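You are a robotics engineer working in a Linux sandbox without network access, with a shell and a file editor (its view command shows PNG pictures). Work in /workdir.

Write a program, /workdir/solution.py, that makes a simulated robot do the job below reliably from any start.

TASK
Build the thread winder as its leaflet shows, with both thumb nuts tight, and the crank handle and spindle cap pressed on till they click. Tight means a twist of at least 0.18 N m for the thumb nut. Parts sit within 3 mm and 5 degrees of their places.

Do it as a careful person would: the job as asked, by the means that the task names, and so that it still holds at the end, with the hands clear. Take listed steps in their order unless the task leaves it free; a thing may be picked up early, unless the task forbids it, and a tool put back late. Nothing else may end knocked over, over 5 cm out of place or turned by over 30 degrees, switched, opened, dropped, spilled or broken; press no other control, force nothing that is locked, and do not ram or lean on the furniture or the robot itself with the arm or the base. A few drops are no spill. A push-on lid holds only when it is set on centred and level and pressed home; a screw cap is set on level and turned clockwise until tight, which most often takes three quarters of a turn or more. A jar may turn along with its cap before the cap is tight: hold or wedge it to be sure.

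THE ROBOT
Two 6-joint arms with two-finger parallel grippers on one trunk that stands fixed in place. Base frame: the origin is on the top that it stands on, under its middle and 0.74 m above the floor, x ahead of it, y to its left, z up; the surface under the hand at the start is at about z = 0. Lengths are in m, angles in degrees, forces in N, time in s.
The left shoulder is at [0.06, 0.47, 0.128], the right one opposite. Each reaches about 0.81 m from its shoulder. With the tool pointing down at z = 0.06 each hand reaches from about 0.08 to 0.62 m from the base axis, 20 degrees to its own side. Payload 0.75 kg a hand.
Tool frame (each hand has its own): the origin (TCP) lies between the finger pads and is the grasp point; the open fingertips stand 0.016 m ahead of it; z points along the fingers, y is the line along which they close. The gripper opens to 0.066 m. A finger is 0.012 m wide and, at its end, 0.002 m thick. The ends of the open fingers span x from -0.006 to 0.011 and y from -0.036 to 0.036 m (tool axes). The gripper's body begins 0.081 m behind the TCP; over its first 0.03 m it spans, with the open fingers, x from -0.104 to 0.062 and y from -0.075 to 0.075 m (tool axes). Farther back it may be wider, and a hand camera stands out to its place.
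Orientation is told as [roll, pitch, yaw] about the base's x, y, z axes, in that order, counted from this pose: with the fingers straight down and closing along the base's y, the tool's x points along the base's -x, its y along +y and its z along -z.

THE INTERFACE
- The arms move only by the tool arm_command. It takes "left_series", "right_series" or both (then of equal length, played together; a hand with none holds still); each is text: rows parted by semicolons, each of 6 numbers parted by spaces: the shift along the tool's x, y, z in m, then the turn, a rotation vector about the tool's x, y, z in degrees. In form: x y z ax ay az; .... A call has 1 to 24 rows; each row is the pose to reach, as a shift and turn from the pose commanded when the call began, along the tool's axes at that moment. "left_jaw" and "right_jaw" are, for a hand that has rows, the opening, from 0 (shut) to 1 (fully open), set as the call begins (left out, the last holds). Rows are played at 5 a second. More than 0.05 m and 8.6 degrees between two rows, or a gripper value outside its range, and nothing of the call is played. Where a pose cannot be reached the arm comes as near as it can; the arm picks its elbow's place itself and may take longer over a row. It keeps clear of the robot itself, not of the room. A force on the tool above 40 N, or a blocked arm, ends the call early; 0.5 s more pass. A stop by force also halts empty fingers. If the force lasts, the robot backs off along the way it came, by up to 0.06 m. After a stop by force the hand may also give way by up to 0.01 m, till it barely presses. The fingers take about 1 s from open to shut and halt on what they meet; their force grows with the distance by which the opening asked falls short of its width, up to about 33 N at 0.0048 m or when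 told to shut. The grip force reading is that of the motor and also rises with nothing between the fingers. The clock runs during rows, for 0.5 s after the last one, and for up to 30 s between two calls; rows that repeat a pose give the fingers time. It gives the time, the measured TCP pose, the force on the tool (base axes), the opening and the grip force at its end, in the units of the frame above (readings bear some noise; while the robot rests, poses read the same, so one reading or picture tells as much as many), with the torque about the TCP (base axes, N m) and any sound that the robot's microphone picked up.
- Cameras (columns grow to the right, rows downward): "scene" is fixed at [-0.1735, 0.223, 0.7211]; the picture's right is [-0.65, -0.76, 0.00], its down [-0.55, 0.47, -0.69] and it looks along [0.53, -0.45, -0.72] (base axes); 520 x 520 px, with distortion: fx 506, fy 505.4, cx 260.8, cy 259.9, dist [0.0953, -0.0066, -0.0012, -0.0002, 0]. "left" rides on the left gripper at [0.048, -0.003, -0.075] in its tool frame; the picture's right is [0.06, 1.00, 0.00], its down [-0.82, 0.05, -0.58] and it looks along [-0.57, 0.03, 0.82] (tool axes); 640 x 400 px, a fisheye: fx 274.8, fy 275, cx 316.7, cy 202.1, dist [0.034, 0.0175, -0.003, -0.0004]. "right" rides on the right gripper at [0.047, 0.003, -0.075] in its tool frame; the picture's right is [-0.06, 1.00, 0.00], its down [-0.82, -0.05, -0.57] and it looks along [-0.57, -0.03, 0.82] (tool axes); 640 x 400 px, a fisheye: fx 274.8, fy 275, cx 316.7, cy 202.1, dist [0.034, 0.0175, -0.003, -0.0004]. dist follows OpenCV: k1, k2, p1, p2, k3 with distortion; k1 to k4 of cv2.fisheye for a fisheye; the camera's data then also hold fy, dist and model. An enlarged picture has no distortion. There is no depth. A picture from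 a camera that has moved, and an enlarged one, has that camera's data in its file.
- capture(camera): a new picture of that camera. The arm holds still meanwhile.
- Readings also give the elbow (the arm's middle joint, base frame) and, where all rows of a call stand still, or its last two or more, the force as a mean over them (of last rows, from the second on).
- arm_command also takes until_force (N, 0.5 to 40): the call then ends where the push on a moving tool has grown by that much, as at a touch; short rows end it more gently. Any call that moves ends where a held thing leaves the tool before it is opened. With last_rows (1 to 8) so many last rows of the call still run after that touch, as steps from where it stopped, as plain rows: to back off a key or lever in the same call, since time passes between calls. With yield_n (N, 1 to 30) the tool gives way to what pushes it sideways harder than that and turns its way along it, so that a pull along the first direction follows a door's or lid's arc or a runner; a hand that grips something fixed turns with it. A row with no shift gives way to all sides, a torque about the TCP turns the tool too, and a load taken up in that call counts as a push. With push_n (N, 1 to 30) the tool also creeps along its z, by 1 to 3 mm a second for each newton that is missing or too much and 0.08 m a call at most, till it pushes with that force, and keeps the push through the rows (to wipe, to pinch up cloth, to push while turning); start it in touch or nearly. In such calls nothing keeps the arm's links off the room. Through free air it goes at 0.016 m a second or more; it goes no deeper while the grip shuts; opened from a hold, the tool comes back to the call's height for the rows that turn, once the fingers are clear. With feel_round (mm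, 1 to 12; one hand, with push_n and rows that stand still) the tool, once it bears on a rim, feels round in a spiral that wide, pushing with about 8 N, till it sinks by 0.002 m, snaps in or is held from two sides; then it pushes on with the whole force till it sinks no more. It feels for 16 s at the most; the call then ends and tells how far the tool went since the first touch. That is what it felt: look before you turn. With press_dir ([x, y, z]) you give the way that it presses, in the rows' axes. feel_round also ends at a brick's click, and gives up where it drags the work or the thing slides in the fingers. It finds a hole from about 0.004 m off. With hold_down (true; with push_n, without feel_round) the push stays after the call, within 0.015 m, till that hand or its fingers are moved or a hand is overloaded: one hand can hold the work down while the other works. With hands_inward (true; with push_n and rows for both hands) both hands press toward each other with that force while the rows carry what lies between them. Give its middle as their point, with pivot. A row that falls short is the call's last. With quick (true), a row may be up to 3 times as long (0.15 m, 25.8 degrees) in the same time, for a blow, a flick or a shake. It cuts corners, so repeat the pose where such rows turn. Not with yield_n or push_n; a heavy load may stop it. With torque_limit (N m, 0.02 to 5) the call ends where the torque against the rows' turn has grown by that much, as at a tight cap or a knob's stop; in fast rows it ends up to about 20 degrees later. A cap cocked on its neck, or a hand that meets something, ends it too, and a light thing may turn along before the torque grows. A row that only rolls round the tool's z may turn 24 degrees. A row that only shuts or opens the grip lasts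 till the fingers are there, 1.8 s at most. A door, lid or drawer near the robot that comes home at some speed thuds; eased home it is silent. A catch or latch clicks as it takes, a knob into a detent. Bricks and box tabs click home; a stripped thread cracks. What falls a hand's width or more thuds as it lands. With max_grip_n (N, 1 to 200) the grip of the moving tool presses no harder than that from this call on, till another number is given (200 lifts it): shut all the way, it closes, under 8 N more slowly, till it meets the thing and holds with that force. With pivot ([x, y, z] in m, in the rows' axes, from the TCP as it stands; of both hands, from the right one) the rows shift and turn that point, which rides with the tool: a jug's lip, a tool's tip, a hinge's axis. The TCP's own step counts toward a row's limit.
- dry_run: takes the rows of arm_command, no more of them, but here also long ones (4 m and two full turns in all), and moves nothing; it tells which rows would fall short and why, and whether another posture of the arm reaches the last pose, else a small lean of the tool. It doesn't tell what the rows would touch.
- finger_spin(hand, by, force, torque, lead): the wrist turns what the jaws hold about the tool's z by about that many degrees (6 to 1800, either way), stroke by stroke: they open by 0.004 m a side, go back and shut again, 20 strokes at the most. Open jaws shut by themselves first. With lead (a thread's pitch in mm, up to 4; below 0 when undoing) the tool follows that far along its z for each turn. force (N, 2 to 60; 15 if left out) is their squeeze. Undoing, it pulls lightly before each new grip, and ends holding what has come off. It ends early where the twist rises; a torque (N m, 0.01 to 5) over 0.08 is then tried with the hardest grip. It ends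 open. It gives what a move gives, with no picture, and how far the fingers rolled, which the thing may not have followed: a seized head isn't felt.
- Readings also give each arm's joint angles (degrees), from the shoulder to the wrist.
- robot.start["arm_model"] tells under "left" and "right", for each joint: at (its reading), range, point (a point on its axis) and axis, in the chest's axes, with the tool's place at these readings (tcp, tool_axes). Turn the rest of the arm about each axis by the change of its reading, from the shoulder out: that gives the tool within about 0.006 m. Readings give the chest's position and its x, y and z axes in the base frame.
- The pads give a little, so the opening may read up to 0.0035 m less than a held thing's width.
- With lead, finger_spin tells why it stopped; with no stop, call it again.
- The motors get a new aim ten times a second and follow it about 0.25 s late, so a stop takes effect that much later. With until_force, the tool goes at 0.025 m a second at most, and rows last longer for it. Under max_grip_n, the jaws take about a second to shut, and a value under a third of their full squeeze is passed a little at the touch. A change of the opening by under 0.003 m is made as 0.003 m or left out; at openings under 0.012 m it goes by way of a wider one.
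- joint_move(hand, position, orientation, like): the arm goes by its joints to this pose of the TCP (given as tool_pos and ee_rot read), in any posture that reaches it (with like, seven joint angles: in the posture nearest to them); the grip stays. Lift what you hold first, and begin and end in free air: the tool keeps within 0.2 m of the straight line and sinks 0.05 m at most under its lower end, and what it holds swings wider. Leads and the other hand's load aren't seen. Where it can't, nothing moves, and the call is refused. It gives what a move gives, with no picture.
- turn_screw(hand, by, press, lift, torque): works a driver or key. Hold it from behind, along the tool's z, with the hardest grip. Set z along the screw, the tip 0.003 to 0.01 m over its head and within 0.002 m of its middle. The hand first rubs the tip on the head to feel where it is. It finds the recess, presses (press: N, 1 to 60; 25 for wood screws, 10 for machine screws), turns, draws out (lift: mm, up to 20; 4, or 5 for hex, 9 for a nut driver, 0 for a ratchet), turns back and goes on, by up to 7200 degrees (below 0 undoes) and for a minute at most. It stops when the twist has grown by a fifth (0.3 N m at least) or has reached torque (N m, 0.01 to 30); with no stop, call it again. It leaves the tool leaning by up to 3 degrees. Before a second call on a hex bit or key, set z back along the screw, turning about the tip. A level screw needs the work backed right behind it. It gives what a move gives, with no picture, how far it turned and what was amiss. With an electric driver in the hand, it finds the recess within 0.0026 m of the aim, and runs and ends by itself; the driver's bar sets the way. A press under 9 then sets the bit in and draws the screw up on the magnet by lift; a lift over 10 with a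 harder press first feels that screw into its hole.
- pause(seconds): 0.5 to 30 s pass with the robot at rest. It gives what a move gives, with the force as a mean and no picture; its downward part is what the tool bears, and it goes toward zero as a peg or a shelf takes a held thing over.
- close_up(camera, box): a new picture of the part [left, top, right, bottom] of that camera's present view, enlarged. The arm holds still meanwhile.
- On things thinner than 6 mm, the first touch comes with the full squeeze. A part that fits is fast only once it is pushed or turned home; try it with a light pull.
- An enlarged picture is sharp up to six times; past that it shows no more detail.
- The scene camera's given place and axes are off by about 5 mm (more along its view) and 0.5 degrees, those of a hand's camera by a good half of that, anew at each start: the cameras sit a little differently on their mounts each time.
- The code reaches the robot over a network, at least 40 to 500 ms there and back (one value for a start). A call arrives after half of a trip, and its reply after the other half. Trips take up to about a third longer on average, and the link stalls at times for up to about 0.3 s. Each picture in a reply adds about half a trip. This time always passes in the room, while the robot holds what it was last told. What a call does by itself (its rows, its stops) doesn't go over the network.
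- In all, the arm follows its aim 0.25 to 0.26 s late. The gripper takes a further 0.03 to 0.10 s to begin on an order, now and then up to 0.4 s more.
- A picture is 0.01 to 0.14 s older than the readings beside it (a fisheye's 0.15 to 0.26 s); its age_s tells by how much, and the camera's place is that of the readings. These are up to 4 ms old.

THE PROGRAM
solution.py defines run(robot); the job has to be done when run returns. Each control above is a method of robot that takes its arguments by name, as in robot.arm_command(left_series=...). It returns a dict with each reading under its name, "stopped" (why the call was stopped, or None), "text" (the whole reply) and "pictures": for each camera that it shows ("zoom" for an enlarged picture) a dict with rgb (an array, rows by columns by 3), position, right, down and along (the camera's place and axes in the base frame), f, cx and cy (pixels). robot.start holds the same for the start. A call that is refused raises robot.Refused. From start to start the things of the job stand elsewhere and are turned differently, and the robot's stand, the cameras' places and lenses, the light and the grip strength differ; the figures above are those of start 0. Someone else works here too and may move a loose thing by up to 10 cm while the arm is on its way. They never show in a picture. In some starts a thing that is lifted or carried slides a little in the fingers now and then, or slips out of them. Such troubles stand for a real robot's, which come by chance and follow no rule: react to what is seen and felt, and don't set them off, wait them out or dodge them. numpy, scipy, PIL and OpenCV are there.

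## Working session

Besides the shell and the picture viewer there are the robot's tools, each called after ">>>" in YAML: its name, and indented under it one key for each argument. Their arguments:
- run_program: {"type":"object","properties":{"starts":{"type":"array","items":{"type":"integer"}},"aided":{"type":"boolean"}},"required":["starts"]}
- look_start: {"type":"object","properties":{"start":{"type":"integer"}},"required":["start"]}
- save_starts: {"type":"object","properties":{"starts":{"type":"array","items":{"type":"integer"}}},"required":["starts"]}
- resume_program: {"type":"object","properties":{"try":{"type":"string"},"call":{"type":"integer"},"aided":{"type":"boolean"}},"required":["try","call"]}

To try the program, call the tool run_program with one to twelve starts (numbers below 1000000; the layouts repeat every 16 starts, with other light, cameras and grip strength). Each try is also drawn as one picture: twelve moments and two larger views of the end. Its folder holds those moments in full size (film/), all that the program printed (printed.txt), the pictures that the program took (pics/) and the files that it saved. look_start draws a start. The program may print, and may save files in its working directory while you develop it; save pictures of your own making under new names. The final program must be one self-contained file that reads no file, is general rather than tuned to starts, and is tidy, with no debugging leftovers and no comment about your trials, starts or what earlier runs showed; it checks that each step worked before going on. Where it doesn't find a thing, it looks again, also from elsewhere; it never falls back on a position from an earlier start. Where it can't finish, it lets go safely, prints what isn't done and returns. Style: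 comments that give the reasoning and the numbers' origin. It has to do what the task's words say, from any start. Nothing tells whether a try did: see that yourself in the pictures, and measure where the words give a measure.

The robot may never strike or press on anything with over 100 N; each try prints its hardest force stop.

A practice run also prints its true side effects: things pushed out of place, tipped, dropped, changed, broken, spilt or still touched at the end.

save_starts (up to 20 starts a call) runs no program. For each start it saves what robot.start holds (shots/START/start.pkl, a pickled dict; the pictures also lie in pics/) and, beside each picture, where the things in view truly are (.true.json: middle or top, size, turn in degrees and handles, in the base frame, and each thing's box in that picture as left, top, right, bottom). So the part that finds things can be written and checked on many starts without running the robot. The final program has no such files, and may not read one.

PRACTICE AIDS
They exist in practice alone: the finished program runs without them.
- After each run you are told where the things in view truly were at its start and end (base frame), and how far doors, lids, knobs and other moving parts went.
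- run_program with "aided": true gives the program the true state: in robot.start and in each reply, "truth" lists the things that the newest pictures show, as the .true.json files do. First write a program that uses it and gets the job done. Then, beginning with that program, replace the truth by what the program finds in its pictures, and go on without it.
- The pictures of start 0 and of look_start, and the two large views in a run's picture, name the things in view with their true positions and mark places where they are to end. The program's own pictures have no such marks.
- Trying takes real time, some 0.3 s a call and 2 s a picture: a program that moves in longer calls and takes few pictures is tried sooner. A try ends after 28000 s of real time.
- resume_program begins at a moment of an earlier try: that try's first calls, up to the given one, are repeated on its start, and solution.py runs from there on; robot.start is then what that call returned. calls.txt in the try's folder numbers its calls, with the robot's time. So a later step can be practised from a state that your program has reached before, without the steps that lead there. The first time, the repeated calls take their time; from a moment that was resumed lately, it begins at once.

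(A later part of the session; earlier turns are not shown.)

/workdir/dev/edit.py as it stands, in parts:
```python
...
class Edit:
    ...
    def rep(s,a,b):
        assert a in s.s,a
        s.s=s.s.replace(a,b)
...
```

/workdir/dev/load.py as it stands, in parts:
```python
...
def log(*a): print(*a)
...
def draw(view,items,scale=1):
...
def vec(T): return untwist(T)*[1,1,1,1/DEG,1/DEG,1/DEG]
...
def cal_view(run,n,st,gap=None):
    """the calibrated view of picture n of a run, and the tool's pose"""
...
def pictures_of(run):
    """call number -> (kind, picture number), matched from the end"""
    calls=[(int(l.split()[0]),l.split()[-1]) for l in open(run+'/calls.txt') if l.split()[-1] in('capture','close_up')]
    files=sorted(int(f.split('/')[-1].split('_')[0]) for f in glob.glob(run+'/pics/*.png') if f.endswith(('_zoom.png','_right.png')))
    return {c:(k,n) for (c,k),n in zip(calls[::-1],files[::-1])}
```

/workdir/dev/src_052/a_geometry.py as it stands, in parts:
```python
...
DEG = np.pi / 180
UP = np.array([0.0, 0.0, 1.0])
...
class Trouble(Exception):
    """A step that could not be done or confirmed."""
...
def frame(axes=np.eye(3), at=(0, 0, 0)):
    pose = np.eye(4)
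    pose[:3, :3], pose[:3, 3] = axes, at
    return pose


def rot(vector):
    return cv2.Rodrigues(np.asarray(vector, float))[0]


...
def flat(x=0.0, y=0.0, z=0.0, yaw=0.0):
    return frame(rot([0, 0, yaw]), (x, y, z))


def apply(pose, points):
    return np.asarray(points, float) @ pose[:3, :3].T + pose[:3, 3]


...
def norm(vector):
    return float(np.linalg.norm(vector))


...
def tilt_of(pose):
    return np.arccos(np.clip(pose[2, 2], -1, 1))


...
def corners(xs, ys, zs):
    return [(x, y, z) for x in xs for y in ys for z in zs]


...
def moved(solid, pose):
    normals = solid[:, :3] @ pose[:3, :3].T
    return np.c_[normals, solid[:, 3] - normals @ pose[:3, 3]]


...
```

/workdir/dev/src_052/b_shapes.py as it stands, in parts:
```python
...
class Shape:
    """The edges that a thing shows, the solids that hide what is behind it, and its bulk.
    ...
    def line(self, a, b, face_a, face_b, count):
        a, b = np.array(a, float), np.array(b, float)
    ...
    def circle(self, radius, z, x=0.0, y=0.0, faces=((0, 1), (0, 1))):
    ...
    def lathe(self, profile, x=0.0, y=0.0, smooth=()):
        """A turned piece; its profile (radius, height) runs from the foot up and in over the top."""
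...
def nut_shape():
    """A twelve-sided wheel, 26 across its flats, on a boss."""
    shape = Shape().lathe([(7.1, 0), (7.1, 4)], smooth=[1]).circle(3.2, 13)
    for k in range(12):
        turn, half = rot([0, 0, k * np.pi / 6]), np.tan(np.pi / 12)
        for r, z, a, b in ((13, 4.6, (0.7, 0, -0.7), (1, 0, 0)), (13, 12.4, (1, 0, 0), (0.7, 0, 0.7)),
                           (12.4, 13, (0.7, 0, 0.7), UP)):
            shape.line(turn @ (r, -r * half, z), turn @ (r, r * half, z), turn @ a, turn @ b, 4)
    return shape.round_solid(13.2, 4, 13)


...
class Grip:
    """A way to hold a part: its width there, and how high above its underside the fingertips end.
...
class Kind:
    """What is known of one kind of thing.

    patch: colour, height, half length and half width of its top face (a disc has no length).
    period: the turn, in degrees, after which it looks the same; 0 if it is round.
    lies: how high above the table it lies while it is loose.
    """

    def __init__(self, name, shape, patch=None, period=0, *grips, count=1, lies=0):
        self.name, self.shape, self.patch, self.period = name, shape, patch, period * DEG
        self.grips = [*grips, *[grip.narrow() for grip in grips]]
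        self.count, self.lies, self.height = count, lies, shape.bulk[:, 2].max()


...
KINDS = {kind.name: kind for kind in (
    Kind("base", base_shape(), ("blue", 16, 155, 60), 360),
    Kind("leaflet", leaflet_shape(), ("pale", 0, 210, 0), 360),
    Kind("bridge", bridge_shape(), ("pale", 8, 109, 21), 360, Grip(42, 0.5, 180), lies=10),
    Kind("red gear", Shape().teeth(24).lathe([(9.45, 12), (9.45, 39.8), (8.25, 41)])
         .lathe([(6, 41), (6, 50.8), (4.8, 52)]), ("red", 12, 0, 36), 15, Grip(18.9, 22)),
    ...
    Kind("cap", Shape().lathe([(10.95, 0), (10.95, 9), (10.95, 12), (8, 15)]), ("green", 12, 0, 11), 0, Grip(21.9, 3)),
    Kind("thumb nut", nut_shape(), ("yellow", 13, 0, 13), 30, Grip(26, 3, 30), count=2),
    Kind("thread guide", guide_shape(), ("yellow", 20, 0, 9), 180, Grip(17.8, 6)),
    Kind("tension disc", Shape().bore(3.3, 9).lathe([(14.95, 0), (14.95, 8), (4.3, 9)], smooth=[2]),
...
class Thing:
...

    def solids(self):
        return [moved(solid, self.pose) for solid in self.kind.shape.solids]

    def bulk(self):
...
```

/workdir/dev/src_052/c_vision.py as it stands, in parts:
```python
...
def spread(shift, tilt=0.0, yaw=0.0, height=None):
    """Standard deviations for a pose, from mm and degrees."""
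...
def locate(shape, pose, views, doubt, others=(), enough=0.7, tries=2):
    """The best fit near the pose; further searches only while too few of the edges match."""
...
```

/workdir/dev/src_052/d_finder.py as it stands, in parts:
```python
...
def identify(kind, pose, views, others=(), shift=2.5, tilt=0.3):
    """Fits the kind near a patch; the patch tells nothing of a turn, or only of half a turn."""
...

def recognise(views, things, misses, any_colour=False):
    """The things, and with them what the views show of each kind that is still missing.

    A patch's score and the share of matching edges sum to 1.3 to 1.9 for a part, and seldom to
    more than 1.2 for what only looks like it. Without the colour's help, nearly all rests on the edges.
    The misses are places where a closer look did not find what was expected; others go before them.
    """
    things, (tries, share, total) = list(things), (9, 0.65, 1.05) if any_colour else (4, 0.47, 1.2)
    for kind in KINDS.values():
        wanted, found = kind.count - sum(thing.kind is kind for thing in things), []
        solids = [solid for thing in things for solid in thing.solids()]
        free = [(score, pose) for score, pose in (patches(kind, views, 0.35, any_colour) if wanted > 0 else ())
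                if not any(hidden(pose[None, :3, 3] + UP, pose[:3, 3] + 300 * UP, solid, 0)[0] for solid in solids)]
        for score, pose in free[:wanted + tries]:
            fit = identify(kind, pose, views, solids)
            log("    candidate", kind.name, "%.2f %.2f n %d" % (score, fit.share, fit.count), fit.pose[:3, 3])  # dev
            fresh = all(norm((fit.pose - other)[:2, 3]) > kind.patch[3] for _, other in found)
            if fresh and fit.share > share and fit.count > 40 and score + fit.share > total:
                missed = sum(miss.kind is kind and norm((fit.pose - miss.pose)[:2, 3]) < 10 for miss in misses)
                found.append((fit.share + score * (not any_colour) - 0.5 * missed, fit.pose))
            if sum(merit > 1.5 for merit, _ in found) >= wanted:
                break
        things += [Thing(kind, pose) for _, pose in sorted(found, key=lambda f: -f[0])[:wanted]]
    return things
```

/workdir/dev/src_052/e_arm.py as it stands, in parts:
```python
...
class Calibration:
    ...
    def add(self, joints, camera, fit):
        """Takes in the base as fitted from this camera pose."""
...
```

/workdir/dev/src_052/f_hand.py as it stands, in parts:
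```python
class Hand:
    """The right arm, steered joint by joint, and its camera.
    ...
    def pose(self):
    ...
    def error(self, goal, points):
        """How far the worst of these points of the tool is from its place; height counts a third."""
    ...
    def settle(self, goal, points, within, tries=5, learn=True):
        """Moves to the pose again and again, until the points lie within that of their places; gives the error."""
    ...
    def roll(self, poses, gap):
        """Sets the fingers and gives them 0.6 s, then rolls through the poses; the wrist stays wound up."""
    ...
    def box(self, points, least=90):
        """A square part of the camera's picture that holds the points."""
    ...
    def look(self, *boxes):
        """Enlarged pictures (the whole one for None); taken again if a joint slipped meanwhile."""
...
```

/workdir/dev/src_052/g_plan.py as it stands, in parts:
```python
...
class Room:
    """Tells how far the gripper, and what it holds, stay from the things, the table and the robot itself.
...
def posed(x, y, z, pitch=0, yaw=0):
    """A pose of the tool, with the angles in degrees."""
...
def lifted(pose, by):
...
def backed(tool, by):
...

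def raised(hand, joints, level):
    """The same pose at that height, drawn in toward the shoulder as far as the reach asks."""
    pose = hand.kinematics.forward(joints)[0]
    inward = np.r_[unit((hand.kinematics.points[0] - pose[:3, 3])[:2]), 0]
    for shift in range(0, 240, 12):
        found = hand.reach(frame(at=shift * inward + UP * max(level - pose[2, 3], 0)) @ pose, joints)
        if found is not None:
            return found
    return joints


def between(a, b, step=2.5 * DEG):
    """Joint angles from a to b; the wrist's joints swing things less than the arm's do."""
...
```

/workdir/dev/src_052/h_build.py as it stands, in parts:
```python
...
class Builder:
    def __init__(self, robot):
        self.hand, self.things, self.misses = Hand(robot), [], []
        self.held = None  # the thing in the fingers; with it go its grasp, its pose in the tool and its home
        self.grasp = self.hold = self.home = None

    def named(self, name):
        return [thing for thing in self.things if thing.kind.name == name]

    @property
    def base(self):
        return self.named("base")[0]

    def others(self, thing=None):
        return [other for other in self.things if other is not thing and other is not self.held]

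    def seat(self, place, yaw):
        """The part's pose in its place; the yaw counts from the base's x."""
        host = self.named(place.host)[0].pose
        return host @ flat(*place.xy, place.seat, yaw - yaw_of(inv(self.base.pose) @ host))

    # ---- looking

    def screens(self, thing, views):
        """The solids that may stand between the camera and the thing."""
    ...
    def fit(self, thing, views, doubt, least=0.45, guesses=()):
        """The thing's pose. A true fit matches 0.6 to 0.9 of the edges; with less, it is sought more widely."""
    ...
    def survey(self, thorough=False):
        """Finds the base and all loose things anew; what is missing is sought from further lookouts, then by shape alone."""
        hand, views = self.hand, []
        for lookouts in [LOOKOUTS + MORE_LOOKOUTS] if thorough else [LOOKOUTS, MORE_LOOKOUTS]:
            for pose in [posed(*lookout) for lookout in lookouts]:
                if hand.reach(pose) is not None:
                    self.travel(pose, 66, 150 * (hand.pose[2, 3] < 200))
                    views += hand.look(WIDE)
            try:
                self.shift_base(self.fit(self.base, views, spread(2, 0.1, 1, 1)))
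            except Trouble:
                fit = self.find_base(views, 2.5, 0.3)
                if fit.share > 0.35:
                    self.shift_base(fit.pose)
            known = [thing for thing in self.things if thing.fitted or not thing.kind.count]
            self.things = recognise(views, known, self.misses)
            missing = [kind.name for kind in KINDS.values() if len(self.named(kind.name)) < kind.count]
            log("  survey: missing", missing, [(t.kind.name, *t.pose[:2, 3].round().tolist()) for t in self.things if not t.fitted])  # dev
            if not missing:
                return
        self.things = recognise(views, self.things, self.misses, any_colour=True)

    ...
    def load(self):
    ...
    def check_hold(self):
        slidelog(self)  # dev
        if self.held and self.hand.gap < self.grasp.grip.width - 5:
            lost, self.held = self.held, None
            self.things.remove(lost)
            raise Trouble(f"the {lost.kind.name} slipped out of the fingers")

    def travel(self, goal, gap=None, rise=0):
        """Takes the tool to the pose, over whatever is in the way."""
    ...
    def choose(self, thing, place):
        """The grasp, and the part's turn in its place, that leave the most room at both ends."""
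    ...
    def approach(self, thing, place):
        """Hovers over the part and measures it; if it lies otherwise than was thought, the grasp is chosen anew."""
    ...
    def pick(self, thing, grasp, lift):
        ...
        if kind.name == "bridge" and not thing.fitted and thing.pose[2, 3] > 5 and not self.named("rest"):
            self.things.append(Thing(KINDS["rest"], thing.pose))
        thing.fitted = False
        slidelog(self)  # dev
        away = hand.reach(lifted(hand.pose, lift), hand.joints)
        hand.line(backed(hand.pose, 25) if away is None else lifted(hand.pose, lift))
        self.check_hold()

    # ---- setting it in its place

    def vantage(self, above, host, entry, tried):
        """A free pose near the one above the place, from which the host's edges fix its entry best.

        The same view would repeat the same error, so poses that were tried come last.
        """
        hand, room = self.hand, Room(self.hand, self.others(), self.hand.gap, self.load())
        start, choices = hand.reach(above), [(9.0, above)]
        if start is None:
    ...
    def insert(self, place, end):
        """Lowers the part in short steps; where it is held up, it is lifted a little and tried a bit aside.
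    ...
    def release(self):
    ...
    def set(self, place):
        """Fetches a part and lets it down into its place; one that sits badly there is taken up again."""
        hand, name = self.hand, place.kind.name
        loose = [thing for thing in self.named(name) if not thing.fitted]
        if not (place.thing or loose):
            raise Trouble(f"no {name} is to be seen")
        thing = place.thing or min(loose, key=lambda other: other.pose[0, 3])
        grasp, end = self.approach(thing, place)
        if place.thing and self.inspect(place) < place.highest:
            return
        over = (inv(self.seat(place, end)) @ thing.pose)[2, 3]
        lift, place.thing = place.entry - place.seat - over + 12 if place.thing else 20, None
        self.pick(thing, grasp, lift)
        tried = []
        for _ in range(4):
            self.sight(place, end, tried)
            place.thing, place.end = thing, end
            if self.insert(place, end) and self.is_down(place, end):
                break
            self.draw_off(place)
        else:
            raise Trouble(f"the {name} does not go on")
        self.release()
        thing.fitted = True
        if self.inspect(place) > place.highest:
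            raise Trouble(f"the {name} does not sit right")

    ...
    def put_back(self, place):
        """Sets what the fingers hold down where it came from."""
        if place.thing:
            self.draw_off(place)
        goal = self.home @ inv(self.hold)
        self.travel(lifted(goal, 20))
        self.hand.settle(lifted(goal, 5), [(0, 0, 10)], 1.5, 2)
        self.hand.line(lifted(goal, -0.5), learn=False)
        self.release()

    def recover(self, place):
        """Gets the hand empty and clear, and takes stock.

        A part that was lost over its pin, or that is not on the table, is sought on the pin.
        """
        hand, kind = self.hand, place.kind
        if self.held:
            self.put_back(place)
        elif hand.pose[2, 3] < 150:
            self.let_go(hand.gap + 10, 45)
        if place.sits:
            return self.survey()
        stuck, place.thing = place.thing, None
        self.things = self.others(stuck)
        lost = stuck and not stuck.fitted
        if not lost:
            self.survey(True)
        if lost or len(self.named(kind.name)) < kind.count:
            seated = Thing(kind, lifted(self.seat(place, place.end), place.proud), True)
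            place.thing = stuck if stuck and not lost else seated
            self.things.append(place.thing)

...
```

```bash
cd /workdir; ls runs/051_start94/fits | sed -n 20,45p | tr '\n' ' '; grep -n -A14 "TROUBLE thumb nut the thumb nut slipped" runs/051_start94/log.txt | cut -c1-160 | head -5; grep -n "snap 2[5-9] \|choose thumb\|fit thumb" runs/051_start94/log.txt | head -20 | cut -c1-200; ls runs/051_start94/pics | wc -l; cat dev/load.py; cat /tmp/t3.py; cat dev/r3.py; cat dev/r4.py | head -30; ls shots | head -3
```

```text
013_1_base.png 014_0_sleeve.png 015_0_base.png 015_1_base.png 016_0_sleeve.png 017_0_bridge.png 018_0_base.png 018_1_base.png 018_2_base.png 018_3_base.png 018_4_base.png 018_5_base.png 018_6_base.png 018_7_base.png 018_8_base.png 019_0_bridge.png 020_0_bridge.png 021_0_base.png 021_1_base.png 022_0_bridge.png 023_0_base.png 023_1_base.png 024_0_bridge.png 025_0_thumb_nut.png 026_0_base.png 026_1_base.png 319:  TROUBLE thumb nut the thumb nut slipped out of the fingers call 236
320-      play 1 t 364.0 F [1.2, 1.9, 0.1] gap 10.1 off [0. 0. 0. 0. 0. 0.] 
321-      play 6 t 365.9 F [-0.2, 0.5, -0.8] gap 10.1 off [ 0.05  0.14  0.1   0.09 -0.05  0.01] 
322-    route rise 150 spare 58.4 ends [57.71 99.  ]
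323-      play 18 t 372.0 F [4.5, 4.1, 2.5] gap 66.1 off [ 0.24 -0.16 -0.39 -0.14 -0.    0.03] 
304:  choose thumb nut score 8.9 grip,pitch,turn,end,src,dst [ 0.   -8.   90.   60.   11.15 12.34] at [ 460.84 -194.37    0.72]
307:    fit thumb nut 1 share 0.91 n 132 moved [-0.    0.03 -0.02  0.13  0.01  0.05] sd [0.13 0.16 0.56 0.48 0.49 1.5 ]
308:    snap 25 thumb nut
341:    snap 26 base
356:  choose thumb nut score 12.0 grip,pitch,turn,end,src,dst [ 0.    0.   90.   60.   12.13 12.4 ] at [383.38 -94.3   -2.17]
359:    fit thumb nut 1 share 0.82 n 140 moved [-0.02  0.03 -0.04  0.1   0.08  0.01] sd [0.12 0.2  0.54 0.46 0.48 1.42]
360:    snap 27 thumb nut
372:    fit thumb nut 1 share 0.70 n 124 moved [-0.21 -0.23 -2.74 -0.3   0.1  -1.18] sd [0.18 0.25 0.35 0.66 0.83 1.23]
373:    snap 28 thumb nut
375:    snap 29 base
390:    fit thumb nut 1 share 0.76 n 123 moved [ 0.04  0.03 -0.2  -0.11 -0.21  0.03] sd [0.16 0.23 0.31 0.61 0.75 1.15]
397:    fit thumb nut 1 share 0.82 n 122 moved [ 0.5   1.64 -9.1  -0.54 -0.01 -0.57] sd [0.18 0.27 0.65 0.77 0.83 1.5 ]
999:    fit thumb nut 1 share 0.81 n 101 moved [-0.26  0.38 -1.65 -0.28 -0.27 -0.18] sd [0.16 0.21 0.33 0.59 0.65 1.14]
1003:  choose thumb nut score 10.3 grip,pitch,turn,end,src,dst [  0.    -8.   180.   330.    13.34  12.43] at [ 464.89 -141.86    0.63]
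1008:    fit thumb nut 1 share 0.14 n 132 moved [-0.07  6.48 -0.92 -0.04 -0.01 -0.14] sd [0.29 0.32 1.3  0.5  0.5  2.56]
1048:  choose thumb nut score 12.4 grip,pitch,turn,end,src,dst [ 0.    0.   90.   60.   13.81 12.45] at [438.2  -63.9    1.49]
1051:    fit thumb nut 1 share 0.84 n 140 moved [-0.02  0.02 -0.03  0.06  0.07  0.03] sd [0.12 0.21 0.56 0.46 0.47 1.39]
1064:    fit thumb nut 1 share 0.63 n 127 moved [-0.13 -0.53 -3.25  1.31 -0.38 -1.09] sd [0.19 0.22 0.36 0.65 0.86 1.2 ]
1074:    fit thumb nut 1 share 0.81 n 126 moved [-0.06  0.13 -0.4   0.    0.23 -0.05] sd [0.15 0.2  0.28 0.59 0.72 1.06]
1079:    fit thumb nut 1 share 0.36 n 127 moved [-0.   -0.24  0.17 -3.19 -0.01 -0.61] sd [0.22 0.31 0.39 0.95 1.02 1.7 ]
200
# dev helper: executes the source parts into the caller's namespace
import glob,pickle,sys,time,json
sys.path.insert(0,'/workdir')
for _f in sorted(glob.glob('/workdir/src/[a-z]_*.py')): exec(compile(open(_f).read(),_f,'exec'))
from mont import mont
def log(*a): print(*a)
def snap(*a): pass
np.set_printoptions(suppress=True,linewidth=200,precision=2)
def draw(view,items,scale=1):
    img=cv2.resize(view.rgb,None,fx=scale,fy=scale,interpolation=cv2.INTER_CUBIC)
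    for it in items:
        P,uv,n=outline(view,it[0],it[1],it[2] if len(it)>2 else ())
        if len(P)==0: continue
        d,c=nearest_edges(view,uv,n,2)
        for u,dd,cc in zip(uv,d,c):
            cv2.circle(img,tuple(int(v) for v in ((u+0.5)*scale-0.5)*16),12,(0,255,0) if abs(dd)<0.8 and cc>0.25 else (255,0,255),-1,cv2.LINE_AA,4)
    return img
NAMES={'winder base':'base','large red gear':'red gear','white gear':'white gear','green spindle gear':'green gear','bridge plate':'bridge','spacer sleeve':'sleeve','empty yellow core':'core','thread guide':'thread guide','tension disc':'tension disc','teal thread spool':'spool','thumb nut':'thumb nut','crank handle':'crank','spindle cap':'cap'}
def true_things(truth):
    out=[]
    for t in truth:
        if t['name'] not in NAMES: continue
        k=NAMES[t['name']];T=flat(t['centre'][0]*1000,t['centre'][1]*1000,t['foot_top_z'][0]*1000,t['yaw']*DEG)
        if k=='crank': T=T@flat(18.6)
        out.append((k,T))
    return out
def vec(T): return untwist(T)*[1,1,1,1/DEG,1/DEG,1/DEG]
def scatter(x,y,c=None,title='',size=(520,400),rad=2):
    x,y=np.asarray(x,float),np.asarray(y,float);c=np.zeros(len(x)) if c is None else np.asarray(c,float)
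    W,H=size;img=np.full((H,W,3),255,np.uint8)
    def ticks(a,b):
        s=10**np.floor(np.log10((b-a+1e-9)/4));s*=[k for k in (1,2,5,10) if (b-a)/(s*k)<9][0];return np.arange(np.ceil(a/s)*s,b+1e-9,s)
    X=lambda v:int(45+(v-x.min())/(np.ptp(x)+1e-9)*(W-60));Y=lambda v:int(H-25-(v-y.min())/(np.ptp(y)+1e-9)*(H-50))
    for t in ticks(x.min(),x.max()): cv2.line(img,(X(t),20),(X(t),H-20),(225,225,225));cv2.putText(img,'%g'%round(t,4),(X(t)-10,H-6),0,0.38,(0,0,0))
    for t in ticks(y.min(),y.max()): cv2.line(img,(40,Y(t)),(W,Y(t)),(225,225,225));cv2.putText(img,'%g'%round(t,4),(2,Y(t)+4),0,0.38,(0,0,0))
    col=cv2.applyColorMap(np.uint8(255*(c-c.min())/(np.ptp(c)+1e-9))[:,None],cv2.COLORMAP_JET)[:,0,::-1]
    for a,b,k in zip(x,y,col): cv2.circle(img,(X(a),Y(b)),rad,tuple(int(v) for v in k),-1,cv2.LINE_AA)
    cv2.putText(img,title+' (blue %.3g..red %.3g)'%(c.min(),c.max()),(45,13),0,0.42,(0,0,0));return img
def cal_view(run,n,st,gap=None):
    """the calibrated view of picture n of a run, and the tool's pose"""
    f=glob.glob(f'{run}/pics/{n:03d}_*.png')[0];j=json.load(open(f[:-4]+'.json'));j['rgb']=cv2.imread(f)[...,::-1].copy();v=View(j)
    K=Kinematics(st['start'],'right');p0=st['start']['pictures']['right'];c=st['cal']
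    h=Hand.__new__(Hand);h.kinematics=K;h.clicks=0;h.take(st['start']);m0=inv(K.forward(h.read)[0])@View(p0).pose
    w=glob.glob(f'{run}/pics/*_right.json')
    if j.get('model')!='fisheye':
        # an enlarged picture looks the same way as the camera
        pass
    T=v.pose@inv(m0);dx,dy,_=apply(T,(0,0,-200))-K.points[0];b=np.arctan2(dy,dx)
    q=K.solve(T,np.array([b,0.5,1.1,0,1.6,wrap(b-yaw_of(T@frame(DOWN)))]));tool=K.forward(q+c['offsets'])[0];v.pose=tool@c['mount']
    if gap is not None: v.fingers=[moved(s,tool) for s in finger_shape(gap).solids]
    return v,tool
def pictures_of(run):
    """call number -> (kind, picture number), matched from the end"""
    calls=[(int(l.split()[0]),l.split()[-1]) for l in open(run+'/calls.txt') if l.split()[-1] in('capture','close_up')]
    files=sorted(int(f.split('/')[-1].split('_')[0]) for f in glob.glob(run+'/pics/*.png') if f.endswith(('_zoom.png','_right.png')))
    return {c:(k,n) for (c,k),n in zip(calls[::-1],files[::-1])}
exec(open('/workdir/dev/load.py').read())
def builder(path):
    st=pickle.load(open(path,'rb'))
    class R: start=st['start']
    b=Builder(R());b.hand.__dict__.update(st['hand']);b.hand.calibration.__dict__.update(st['cal'])
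    b.things=[Thing(KINDS[n],T,f) for n,T,f in st['things']];return b
for path in ('runs/049_start132/state6.pkl','runs/049_start135/state6.pkl','runs/049_start139/state13.pkl'):
    b=builder(path);print(b.hand.kinematics.limits/DEG)
    room=Room(b.hand,b.things,44);t=time.time()
    for y in range(40,-701,-60):
        row=[]
        for x in range(150,451,50):
            best=[]
            for yaw in range(0,360,30):
                T=[posed(x,y,11,p,yaw)@flat(-5.5,0,-12) for p in (42,-48)]
                best.append((min(room.ease(-np.inf,t_,backed(t_,45),lifted(t_,25)) for t_ in T),yaw))
            row.append('%4d/%3d'%max(best))
        print(y,' '.join(row))
    print(time.time()-t)
def run(robot):
    robot,b,places,k0=resumed(robot,'/workdir/runs/048_start122/state5.pkl')
    robot.n=269;robot.builder=b
    br=b.named('bridge')[0]; b.things.remove(br); b.things.append(Thing(KINDS['rest'],br.pose))
    robot.busy='bridge'
    b.mount(places[5])
    b.travel(posed(*LOOKOUTS[0]),66,150);b.hand.look(None)
    print(judge(robot.truth,places[:6]))
def tighten(self, place):
    hand, nut, wide = self.hand, place.thing, place.kind.grips[0].width + 8
    nut.pose = self.seat(place, 0)
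    stroke, twists, pads = self.stroke(nut), [], [(0, 0, 10)]
    self.travel(lifted(stroke[0], 30), wide)
    left=None
    while len(twists) < 200:
        level = max(place.proud - place.turned / 360, 0)
        start, poses = lifted(stroke[0], level), [lifted(tool, level - 0.3) for tool in stroke[1:]]
        if twists:
            hand.roll([lifted(tool, level) for tool in stroke[-2::-1]], wide)
        if hand.error(start, pads) > 1.5 and hand.settle(start, pads, 0.9, 3) > 4:
            raise Trouble("the fingers do not get round a thumb nut")
        steps = [poses] if place.turned + 6 * len(poses) < 5.3 * 360 else [[pose] for pose in poses]
        for step in steps:
            if not hand.roll(step, 0 if step is steps[0] else None) or abs(hand.gap - wide + 9) > 3:
                raise Trouble("the fingers lost a thumb nut")
            place.turned += 6 * len(step)
            twists.append(hand.twist)
            T=[t for t in hand.robot.truth if t['name']=='thumb nut'];t=min(T,key=lambda t:norm(np.array(t['centre'][:2])*1000-nut.pose[:2,3]))
            B=[t for t in hand.robot.truth if t['name']=='winder base']
            log("NUT",place.turned,int(step is steps[0]),"%.2f"%hand.twist,"%.1f"%hand.gap,t['yaw'],B[0]['yaw'] if B else 999,"%.1f"%(yaw_of(hand.pose@frame(DOWN))/DEG),hand.reply["right_grasp_force"],hand.reply.get('heard'))
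            if left is None and len(twists) > 9 and np.mean(twists[-5:]) > np.median(twists) + 0.15:
                log("NUT detected", place.turned);left=14
            if left is not None:
                left-=1
                if left<0:
                    self.let_go(wide, 45);log("NUT end",t);return
Builder.tighten=tighten
def run(robot): dev_run(robot,steps=[3,4,5,6,7])
0
1
10
```

```bash
cd /workdir; python3 - <<'E'
import glob,json,numpy as np
seen={}
for f in glob.glob('shots/*/pics/*.true.json')+glob.glob('shots/*/*.true.json'):
    d=json.load(open(f))
    d=d if isinstance(d,list) else d.get('things',d)
    for t in d:
        seen.setdefault(t['name'],[]).append(t['centre'])
for k,v in seen.items():
    v=np.array(v);print('%-24s n %3d x %.2f..%.2f y %.2f..%.2f z %.3f'%(k,len(v),v[:,0].min(),v[:,0].max(),v[:,1].min(),v[:,1].max(),v[:,2].max()))
E
```

```text
winder base              n  48 x 0.22..0.27 y -0.25..-0.20 z 0.033
large red gear           n  48 x 0.11..0.24 y -0.07..0.03 z 0.026
white gear               n  48 x 0.28..0.39 y -0.05..0.05 z 0.006
green spindle gear       n  48 x 0.37..0.49 y 0.04..0.09 z 0.050
bridge plate             n  48 x 0.35..0.40 y -0.25..-0.15 z 0.014
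spacer sleeve            n  96 x 0.32..0.48 y -0.09..0.06 z 0.009
empty yellow core        n  48 x 0.19..0.41 y -0.47..-0.40 z 0.031
thread guide             n  48 x 0.33..0.46 y -0.49..-0.33 z 0.036
tension disc             n  96 x 0.34..0.47 y -0.47..-0.23 z 0.005
teal thread spool        n  48 x 0.33..0.46 y -0.54..-0.34 z 0.046
thumb nut                n  96 x 0.33..0.47 y -0.33..-0.05 z 0.007
crank handle             n  48 x 0.12..0.34 y -0.51..-0.34 z 0.019
spindle cap              n  48 x 0.20..0.39 y -0.54..-0.40 z 0.008
```

```bash
cd /workdir; cat dev/edit.py; python3 - <<'E'
import sys
sys.path.insert(0,'dev')
from edit import Edit
with Edit('b_shapes.py') as e:
    e.rep('''    shape = Shape().lathe([(7.1, 0), (7.1, 4)], smooth=[1]).circle(3.2, 13)
''','''    shape = Shape().circle(3.2, 0, faces=[(0, -1)] * 2).lathe([(7.1, 0), (7.1, 4)], smooth=[1]).circle(3.2, 13)
''')
    e.rep('''        for r, z, a, b in ((13, 4.6, (0.7, 0, -0.7), (1, 0, 0)), (13, 12.4, (1, 0, 0), (0.7, 0, 0.7)),
                           (12.4, 13, (0.7, 0, 0.7), UP)):
''','''        for r, z, a, b in ((12.4, 4, -UP, (0.7, 0, -0.7)), (13, 4.6, (0.7, 0, -0.7), (1, 0, 0)),
                           (13, 12.4, (1, 0, 0), (0.7, 0, 0.7)), (12.4, 13, (0.7, 0, 0.7), UP)):
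''')
    e.rep('''    lies: how high above the table it lies while it is loose.
    """

    def __init__(self, name, shape, patch=None, period=0, *grips, count=1, lies=0):
''','''    lies: how high above the table it lies while it is loose.
    falls: for a part that tumbles when it slips out, how high its middle lies upright, on its side and on its head.
    """

    def __init__(self, name, shape, patch=None, period=0, *grips, count=1, lies=0, falls=()):
''')
    e.rep('''        self.count, self.lies, self.height = count, lies, shape.bulk[:, 2].max()
''','''        self.count, self.lies, self.falls, self.height = count, lies, falls, shape.bulk[:, 2].max()

    def tipped(self, xy, quarters, heading):
        """Its pose on the table when it has tipped toward the heading by so many quarter turns."""
        return flat(*xy, self.falls[quarters], heading) @ frame(rot([0, quarters * np.pi / 2, 0])) @ flat(z=-self.falls[0])
''')
    e.rep('''Grip(26, 3, 30), count=2),''','''Grip(26, 3, 30), count=2, falls=(6.5, 13, 6.5)),''')
    e.rep('''180, Grip(17.8, 6)),''','''180, Grip(17.8, 6), falls=(10, 8.9)),''')
with Edit('d_finder.py') as e:
    e.rep('''def recognise(views''','''def any_way_up(kind, xy, views, others):
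    """Fits a part that may have tumbled; on its side, the way it points is found before its roll."""
    doubt = np.array([1.5, 4, 4, 10 * DEG, DEG, DEG])  # lying so, its x axis points down
    sides = [locate(kind.shape, kind.tipped(xy, 1, heading * DEG), views, doubt, others, tries=1) for heading in range(0, 360, 20)]
    poses = [max(sides, key=lambda fit: fit.share).pose] + [kind.tipped(xy, q, 0) for q in range(0, len(kind.falls), 2)]
    fits = [identify(kind, pose, views, others, 3, 1) for pose in poses]
    log("    postures", np.array([fit.share for fit in fits]), [fit.count for fit in fits])  # dev
    return max(fits, key=lambda fit: fit.share)


def recognise(views''')
E
cat > /tmp/t4.py <<'E'
exec(open('/workdir/dev/load.py').read())
kind=KINDS['thumb nut'];imgs=[]
for run in sorted(glob.glob('runs/049_start13[2-9]')):
    for k,name in((6,'thumb nut'),(13,'thread guide')):
        st=pickle.load(open(f'{run}/state{k}.pkl','rb'));P=pictures_of(run)
        c=min(c for c in P if c>st['n']);v,tool=cal_view(run,P[c][1],st,KINDS[name].grips[0].opening)
        T=min([T for n,T,f in st['things'] if n==name and not f],key=lambda T:T[0,3]);t=time.time()
        print(run,name,end=' ');f=any_way_up(KINDS[name],T[:2,3],[v],());print('%.1f s'%(time.time()-t))
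run='runs/051_start94';st=pickle.load(open(f'{run}/state6.pkl','rb'));P=pictures_of(run)
print([(c,P[c]) for c in P if 236<c<285])
E
python3 /tmp/t4.py
```

```text
# tiny patch helper: with Edit(path) as e: e.rep(a,b); e.between(a,b,new)
class Edit:
    def __init__(s,p): s.p='/workdir/src/'+p if '/' not in p else p;s.s=open(s.p).read()
    def __enter__(s): return s
    def __exit__(s,t,*a):
        if t is None: open(s.p,'w').write(s.s)
    def rep(s,a,b):
        assert a in s.s,a
        s.s=s.s.replace(a,b)
    def between(s,a,b,new):
        i=s.s.index(a);j=s.s.index(b,i) if b else len(s.s);s.s=s.s[:i]+new+s.s[j:]
runs/049_start132 thumb nut     postures [0.31 0.9  0.61] [149, 136, 182]
0.9 s
runs/049_start132 thread guide     postures [0.3  0.85] [132, 180]
2.6 s
runs/049_start133 thumb nut     postures [0.28 0.82 0.52] [172, 136, 182]
0.8 s
runs/049_start133 thread guide     postures [0.4  0.78] [231, 226]
2.2 s
runs/049_start134 thumb nut     postures [0.24 0.85 0.52] [176, 140, 186]
0.9 s
runs/049_start134 thread guide     postures [0.26 0.78] [155, 185]
2.1 s
runs/049_start135 thumb nut     postures [0.38 0.85 0.58] [154, 140, 186]
0.8 s
runs/049_start135 thread guide     postures [0.31 0.79] [155, 180]
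2.8 s
runs/049_start136 thumb nut     postures [0.31 0.85 0.61] [172, 140, 185]
1.1 s
runs/049_start136 thread guide     postures [0.35 0.82] [127, 185]
2.3 s
runs/049_start137 thumb nut     postures [0.26 0.9  0.63] [152, 136, 182]
0.8 s
runs/049_start137 thread guide     postures [0.3  0.76] [131, 187]
2.0 s
runs/049_start138 thumb nut     postures [0.24 0.79 0.53] [148, 136, 182]
1.4 s
runs/049_start138 thread guide     postures [0.21 0.8 ] [179, 180]
2.3 s
runs/049_start139 thumb nut     postures [0.26 0.89 0.61] [154, 136, 182]
0.8 s
runs/049_start139 thread guide     postures [0.24 0.77] [136, 176]
2.1 s
[(280, ('close_up', 318)), (279, ('capture', 317)), (271, ('close_up', 309)), (266, ('close_up', 303)), (263, ('close_up', 299)), (260, ('close_up', 296)), (257, ('close_up', 293)), (254, ('close_up', 290)), (251, ('close_up', 287)), (248, ('close_up', 283)), (245, ('close_up', 280)), (242, ('close_up', 277))]
```

```bash
cd /workdir; cat > /tmp/t5.py <<'E'
exec(open('/workdir/dev/load.py').read())
kind=KINDS['thumb nut'];imgs=[]
run='runs/051_start94';st=pickle.load(open(f'{run}/state6.pkl','rb'));P=pictures_of(run)
v,tool=cal_view(run,309,st,44);f=any_way_up(kind,(383.4,-94.3),[v],());print(vec(f.pose));imgs.append(draw(v,[(kind.shape,f.pose)]))
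vs=[cal_view(run,P[c][1],st,66)[0] for c in range(242,267,3)];t=time.time()
f=any_way_up(kind,(383.4,-94.3),vs,());print(vec(f.pose),time.time()-t)
cv2.imwrite('/tmp/a.png',np.hstack([v.rgb,imgs[0]])[...,::-1])
E
python3 /tmp/t5.py
```

```text
    postures [0.37 0.81 0.82] [162, 140, 186]
[384.11 -94.14  13.85  -1.15 179.98   0.93]
    postures [0.49 0.77 0.81] [900, 831, 1106]
[383.24 -94.33  14.32  -0.6  178.23   0.37] 3.3475687503814697
```

View /tmp/a.png

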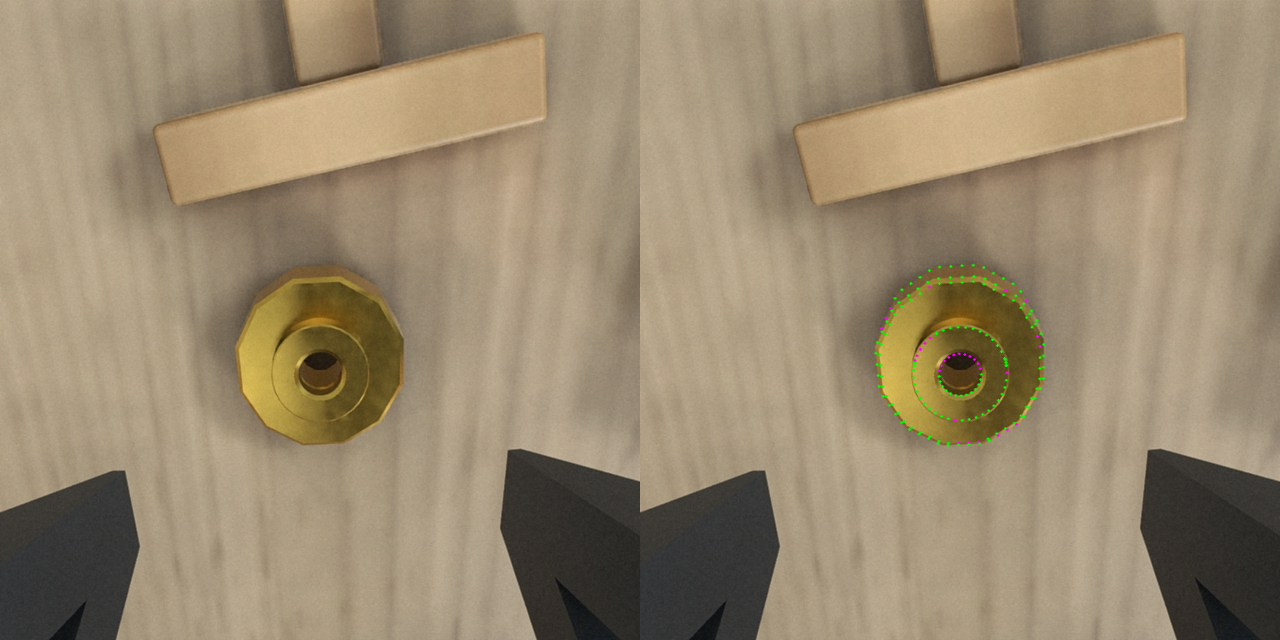

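```bash
cd /workdir; python3 - <<'E'
import sys
sys.path.insert(0,'dev')
from edit import Edit
with Edit('b_shapes.py') as e:
    e.rep('''    shape = Shape().circle(3.2, 0, faces=[(0, -1)] * 2).lathe([(7.1, 0), (7.1, 4)], smooth=[1]).circle(3.2, 13)
''','''    shape = Shape().circle(3.85, 0, faces=[(0, -1)] * 2).lathe([(7.1, 0), (7.1, 4)], smooth=[1]).circle(3.2, 13)
''')
    e.rep('''    def solids(self):
        return [moved(solid, self.pose)''','''    @property
    def quarters(self):
        """By how many quarter turns it has tipped over."""
        return round(tilt_of(self.pose) / (np.pi / 2)) if self.kind.falls else 0

    def solids(self):
        return [moved(solid, self.pose)''')
with Edit('d_finder.py') as e:
    e.rep('''    """Fits a part that may have tumbled; on its side, the way it points is found before its roll."""
''','''    """Fits a part that may have tumbled; on its side, the way it points is found before its roll.

    A nut on its head shows all the edges of an upright one and its boss besides, so their number counts too.
    """
''')
    e.rep('''    return max(fits, key=lambda fit: fit.share)


def recognise(views, things, misses, any_colour=False):''','''    return max(fits, key=lambda fit: fit.share ** 2 * fit.count)


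def recognise(views, things, misses, fallen, any_colour=False):''')
    e.rep('''    The misses are places where a closer look did not find what was expected; others go before them.
''','''    The misses are places where a closer look did not find what was expected; others go before them.
    The fallen kinds need not be upright.
''')
    e.rep('''            fit = identify(kind, pose, views, solids)
''','''            fit = any_way_up(kind, pose[:2, 3], views, solids) if kind in fallen else identify(kind, pose, views, solids)
''')
with Edit('g_plan.py') as e:
    e.rep('''def raised(hand''','''class Tipping:
    """A grasp on a fallen part, and the pose in which to set that down again.

    Leaning by 40 degrees one way or by 50 the other, the gripper's body stays 6 mm over the table; from
    the one lean to the other the part tips by a quarter turn. Where there is no room to come at it so,
    it is first moved, as it lies, to a spot that has the room.
    """

    LEANS = ((40, 0), (-50, 180))  # pitch, and yaw from the way that the part points
    SPOTS = corners(range(160, 441, 40), range(-540, -19, 40), [0])  # where the parts are laid out

    def __init__(self, hand, thing, others):
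        kind, quarters = thing.kind, thing.quarters
        self.grip, self.hover = kind.grips[0], 45
        middle, room = apply(thing.pose, kind.falls[0] * UP), Room(hand, others, self.grip.opening)
        middle[2] = kind.falls[quarters]
        x, y, _ = thing.pose[:3, 2 if quarters == 1 else 0]
        headings = np.arctan2(y, x) / DEG + np.arange(0, 360, 360 if quarters == 1 else self.grip.across)

        def tool(at, pitch, yaw):
            return posed(*at, pitch, yaw) @ flat(-5.5, 0, -12.5)

        def ease(room, *where):
            return room.ease(-np.inf, tool(*where), backed(tool(*where), self.hover), lifted(tool(*where), 25))

        def best_lean(leans, at, headings):
            return max((ease(room, at, pitch, h + yaw), pitch, h + yaw) for pitch, yaw in leans for h in headings)

        first, pitch, yaw = best_lean(self.LEANS, middle, headings)
        tips = first > 2
        if not tips:
            first, pitch, yaw = best_lean([(p, y) for p in (0, 15, -15, 30, -30) for y in (0, 180)], middle, headings)
        self.tool = inv(thing.pose) @ tool(middle, pitch, yaw)
        loaded = Room(hand, others, self.grip.width + 10, [moved(solid, inv(self.tool)) for solid in kind.shape.solids])
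        best, then = -70, -10 - pitch if tips else pitch
        for spot in sorted(self.SPOTS, key=lambda spot: norm(spot - middle)):
            at = spot + kind.falls[quarters - tips] * UP
            for turn in range(0, 360, 30):
                score = ease(loaded, at, then, yaw + turn)
                if score > best and not tips:
                    score = min(score, best_lean(self.LEANS, at, headings[:1] + turn)[0])
                if score > best:
                    best, self.end = score, tool(at, then, yaw + turn) @ inv(self.tool)
                    note = (*at, then, yaw + turn)  # dev
            if best > 4:
                break
        log("  tipping", kind.name, "quarters", quarters, "tips", tips, "first %.1f" % first, pitch, "%.0f" % yaw, "best %.1f" % best, np.array(note), "from", middle)  # dev
        if min(first, best) < -5:
            raise Trouble(f"there is no room to stand the {kind.name} up")


def raised(hand''')
with Edit('h_build.py') as e:
    e.rep('''        self.hand, self.things, self.misses = Hand(robot), [], []
''','''        self.hand, self.things, self.misses = Hand(robot), [], []
        self.fallen = set()  # the kinds of which a part may have tumbled
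''')
    e.rep("recognise(views, known, self.misses)","recognise(views, known, self.misses, self.fallen)")
    e.rep("recognise(views, self.things, self.misses, any_colour=True)","recognise(views, self.things, self.misses, self.fallen, any_colour=True)")
    e.rep('''            self.things.remove(lost)
''','''            self.things.remove(lost)
            if lost.kind.falls:
                self.fallen.add(lost.kind)
''')
    e.rep('''    # ---- setting it in its place
''','''    def set_down(self, pose, rise=0):
        goal = pose @ inv(self.hold)
        self.travel(lifted(goal, 20), rise=rise)
        self.hand.settle(lifted(goal, 5), [(0, 0, 10)], 1.5, 2)
        self.hand.line(lifted(goal, -0.5), learn=False)
        self.release()

    def stand_up(self, thing, place):
        """Looks closely at a part that may have tumbled, and tips it up until it stands.

        Between its two leans the wrist swings the fingers 75 mm lower, so the way is a high one.
        """
        hand, kind = self.hand, thing.kind
        for _ in range(8):
            before, others = thing.pose, self.others(thing)
            grasp = Tipping(hand, thing, others) if thing.quarters else self.choose(thing, place)[0]
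            self.travel(backed(thing.pose @ grasp.tool, grasp.hover), grasp.grip.opening, 150)
            views = hand.look(hand.box(thing.bulk()[:, :3]))
            thing.pose = any_way_up(kind, apply(before, kind.falls[0] * UP)[:2], views, self.screens(thing, views)).pose
            thing.pose = self.fit(thing, views, spread(2, 2, 2), 0.5)
            if not thing.quarters:
                return
            aimed, grasp = before @ grasp.tool, Tipping(hand, thing, others)
            if hand.error(backed(thing.pose @ grasp.tool, grasp.hover), [(0, 0, 0), (60, 0, 0)]) < 15:
                self.pick(thing, grasp, 25)
                self.set_down(grasp.end, 150)
        raise Trouble(f"the {kind.name} does not stand up")

    # ---- setting it in its place
''')
    e.rep('''            aimed, grasp = before @ grasp.tool, Tipping(hand, thing, others)
''','''            grasp = Tipping(hand, thing, others)
''')
    e.rep('''        grasp, end = self.approach(thing, place)
        if place.thing and self.inspect''','''        if place.kind in self.fallen and not place.thing:
            self.stand_up(thing, place)
        grasp, end = self.approach(thing, place)
        if place.thing and self.inspect''')
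    e.between('''        goal = self.home @ inv(self.hold)
''','''
    def recover''','''        self.set_down(self.home)
''')
E
cat > /tmp/t6.py <<'E'
exec(open('/workdir/dev/load.py').read())
def builder(path):
    st=pickle.load(open(path,'rb'))
    class R: start=st['start']
    b=Builder(R());b.hand.__dict__.update(st['hand']);b.hand.calibration.__dict__.update(st['cal'])
    b.things=[Thing(KINDS[n],T,f) for n,T,f in st['things']];return b
rng=np.random.default_rng(0)
for run in sorted(glob.glob('runs/049_start13[2-9]'))[:6]:
    for k,name,q in((6,'thumb nut',2),(13,'thread guide',1)):
        b=builder(f'{run}/state{k}.pkl');th=min([t for t in b.named(name) if not t.fitted],key=lambda t:t.pose[0,3]);kind=th.kind
        th.pose=kind.tipped(th.pose[:2,3]+rng.normal(size=2)*8,q,rng.uniform(0,6.28));print(run,name);t=time.time()
        try:
            for _ in range(6):
                if not th.quarters: break
                g=Tipping(b.hand,th,b.others(th));th.pose=g.end
            print('   end',vec(th.pose),'%.1f s'%(time.time()-t))
        except Trouble as e: print('   FAIL',e)
E
python3 /tmp/t6.py
```

```text
runs/049_start132 thumb nut
  tipping thumb nut quarters 2 tips True first 2.4 -50 345 best 13.2 [440.   -60.    13.    40.   494.74] from [ 450.24 -110.61    6.5 ]
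  tipping thumb nut quarters 1 tips False first 13.6 30 135 best 6.4 [320.   -20.    13.    30.   134.74] from [440. -60.  13.]
  tipping thumb nut quarters 1 tips True first 6.4 -50 135 best 7.4 [360.   -20.     6.5   40.   164.74] from [320. -20.  13.]
   end [360.   -20.     0.     0.     0.   134.74] 4.6 s
runs/049_start132 thread guide
  tipping thread guide quarters 1 tips False first 13.1 -30 -32 best 4.6 [ 360.   -420.      8.9   -30.    208.43] from [ 423.04 -399.56    8.9 ]
  tipping thread guide quarters 1 tips True first 6.6 40 -152 best 8.6 [ 360.   -420.     10.    -50.   -121.57] from [ 360.  -420.     8.9]
   end [ 360.   -420.     -0.      0.     -0.   -121.57] 4.2 s
runs/049_start133 thumb nut
  tipping thumb nut quarters 2 tips True first 3.5 40 106 best 6.1 [ 440.   -180.     13.    -50.    285.61] from [ 444.66 -200.08    6.5 ]
  tipping thumb nut quarters 1 tips False first 13.7 30 106 best 13.5 [ 440.   -540.     13.     30.    195.61] from [ 440. -180.   13.]
  tipping thumb nut quarters 1 tips True first 13.9 40 16 best 5.8 [ 440.   -540.      6.5   -50.     45.61] from [ 440. -540.   13.]
   end [ 440.   -540.     -0.     -0.      0.    -44.39] 20.6 s
runs/049_start133 thread guide
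  tipping thread guide quarters 1 tips False first 8.6 15 181 best 6.5 [ 320.   -380.      8.9    15.    450.99] from [ 332.78 -369.27    8.9 ]
  tipping thread guide quarters 1 tips True first 9.9 40 -89 best 9.3 [ 320.   -380.     10.    -50.     90.99] from [ 320.  -380.     8.9]
   end [ 320.   -380.     -0.     -0.     -0.     90.99] 0.9 s
runs/049_start134 thumb nut
  tipping thumb nut quarters 2 tips True first 6.6 40 113 best 9.5 [ 440.   -220.     13.    -50.    442.54] from [ 425.86 -217.48    6.5 ]
  tipping thumb nut quarters 1 tips False first 13.8 0 83 best 9.9 [ 440.   -220.     13.      0.    262.54] from [ 440. -220.   13.]
  tipping thumb nut quarters 1 tips True first 9.9 40 -97 best 4.1 [ 440.   -180.      6.5   -50.     -7.46] from [ 440. -220.   13.]
   end [ 440.   -180.      0.     -0.      0.   -157.46] 1.3 s
runs/049_start134 thread guide
  tipping thread guide quarters 1 tips False first 13.9 -15 15 best 10.0 [ 320.   -460.      8.9   -15.    104.83] from [ 327.36 -454.79    8.9 ]
  tipping thread guide quarters 1 tips True first 10.0 40 -75 best 9.3 [ 320.   -460.     10.    -50.     74.83] from [ 320.  -460.     8.9]
   end [ 320.   -460.      0.      0.      0.     74.83] 0.7 s
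runs/049_start135 thumb nut
  tipping thumb nut quarters 2 tips True first 7.4 40 160 best 6.9 [ 440.   -180.     13.    -50.    310.19] from [ 469.9  -143.76    6.5 ]
  tipping thumb nut quarters 1 tips False first 9.5 0 130 best 5.0 [ 440.   -180.     13.      0.    280.19] from [ 440. -180.   13.]
  tipping thumb nut quarters 1 tips True first 5.0 40 100 best 5.0 [ 440.   -220.      6.5   -50.    340.19] from [ 440. -180.   13.]
   end [ 440.   -220.     -0.      0.      0.    130.19] 1.4 s
runs/049_start135 thread guide
  tipping thread guide quarters 1 tips True first 9.9 40 -127 best 9.3 [ 360.   -460.     10.    -50.     82.87] from [ 358.07 -459.5     8.9 ]
   end [ 360.   -460.     -0.     -0.     -0.     82.87] 0.2 s
runs/049_start136 thumb nut
  tipping thumb nut quarters 2 tips True first 3.9 -50 419 best 9.1 [ 440.   -220.     13.     40.    478.81] from [ 460.87 -224.91    6.5 ]
  tipping thumb nut quarters 1 tips False first 10.1 15 119 best 4.9 [ 440.   -220.     13.     15.    448.81] from [ 440. -220.   13.]
  tipping thumb nut quarters 1 tips True first 4.9 -50 89 best 4.1 [ 440.   -220.      6.5    40.    118.81] from [ 440. -220.   13.]
   end [ 440.   -220.      0.      0.     -0.    178.81] 1.2 s
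runs/049_start136 thread guide
  tipping thread guide quarters 1 tips True first 9.9 40 -126 best 9.3 [ 320.   -420.     10.    -50.     84.05] from [ 338.39 -417.35    8.9 ]
   end [ 320.   -420.     -0.      0.      0.     84.05] 0.3 s
runs/049_start137 thumb nut
  tipping thumb nut quarters 2 tips True first 6.8 40 109 best 7.4 [ 440.   -140.     13.    -50.    318.61] from [ 436.35 -138.64    6.5 ]
  tipping thumb nut quarters 1 tips False first 13.6 15 139 best 4.4 [ 440.   -140.     13.     15.    438.61] from [ 440. -140.   13.]
  tipping thumb nut quarters 1 tips True first 4.4 40 -101 best 4.3 [ 440.   -100.      6.5   -50.    -41.39] from [ 440. -140.   13.]
   end [ 440.   -100.      0.      0.      0.     18.61] 1.6 s
runs/049_start137 thread guide
  tipping thread guide quarters 1 tips False first 13.1 -15 292 best 9.9 [ 360.   -420.      8.9   -15.    411.63] from [ 360.74 -333.      8.9 ]
  tipping thread guide quarters 1 tips True first 9.9 40 -128 best 9.3 [ 360.   -420.     10.    -50.     81.63] from [ 360.  -420.     8.9]
   end [ 360.   -420.      0.      0.      0.     81.63] 6.3 s
```

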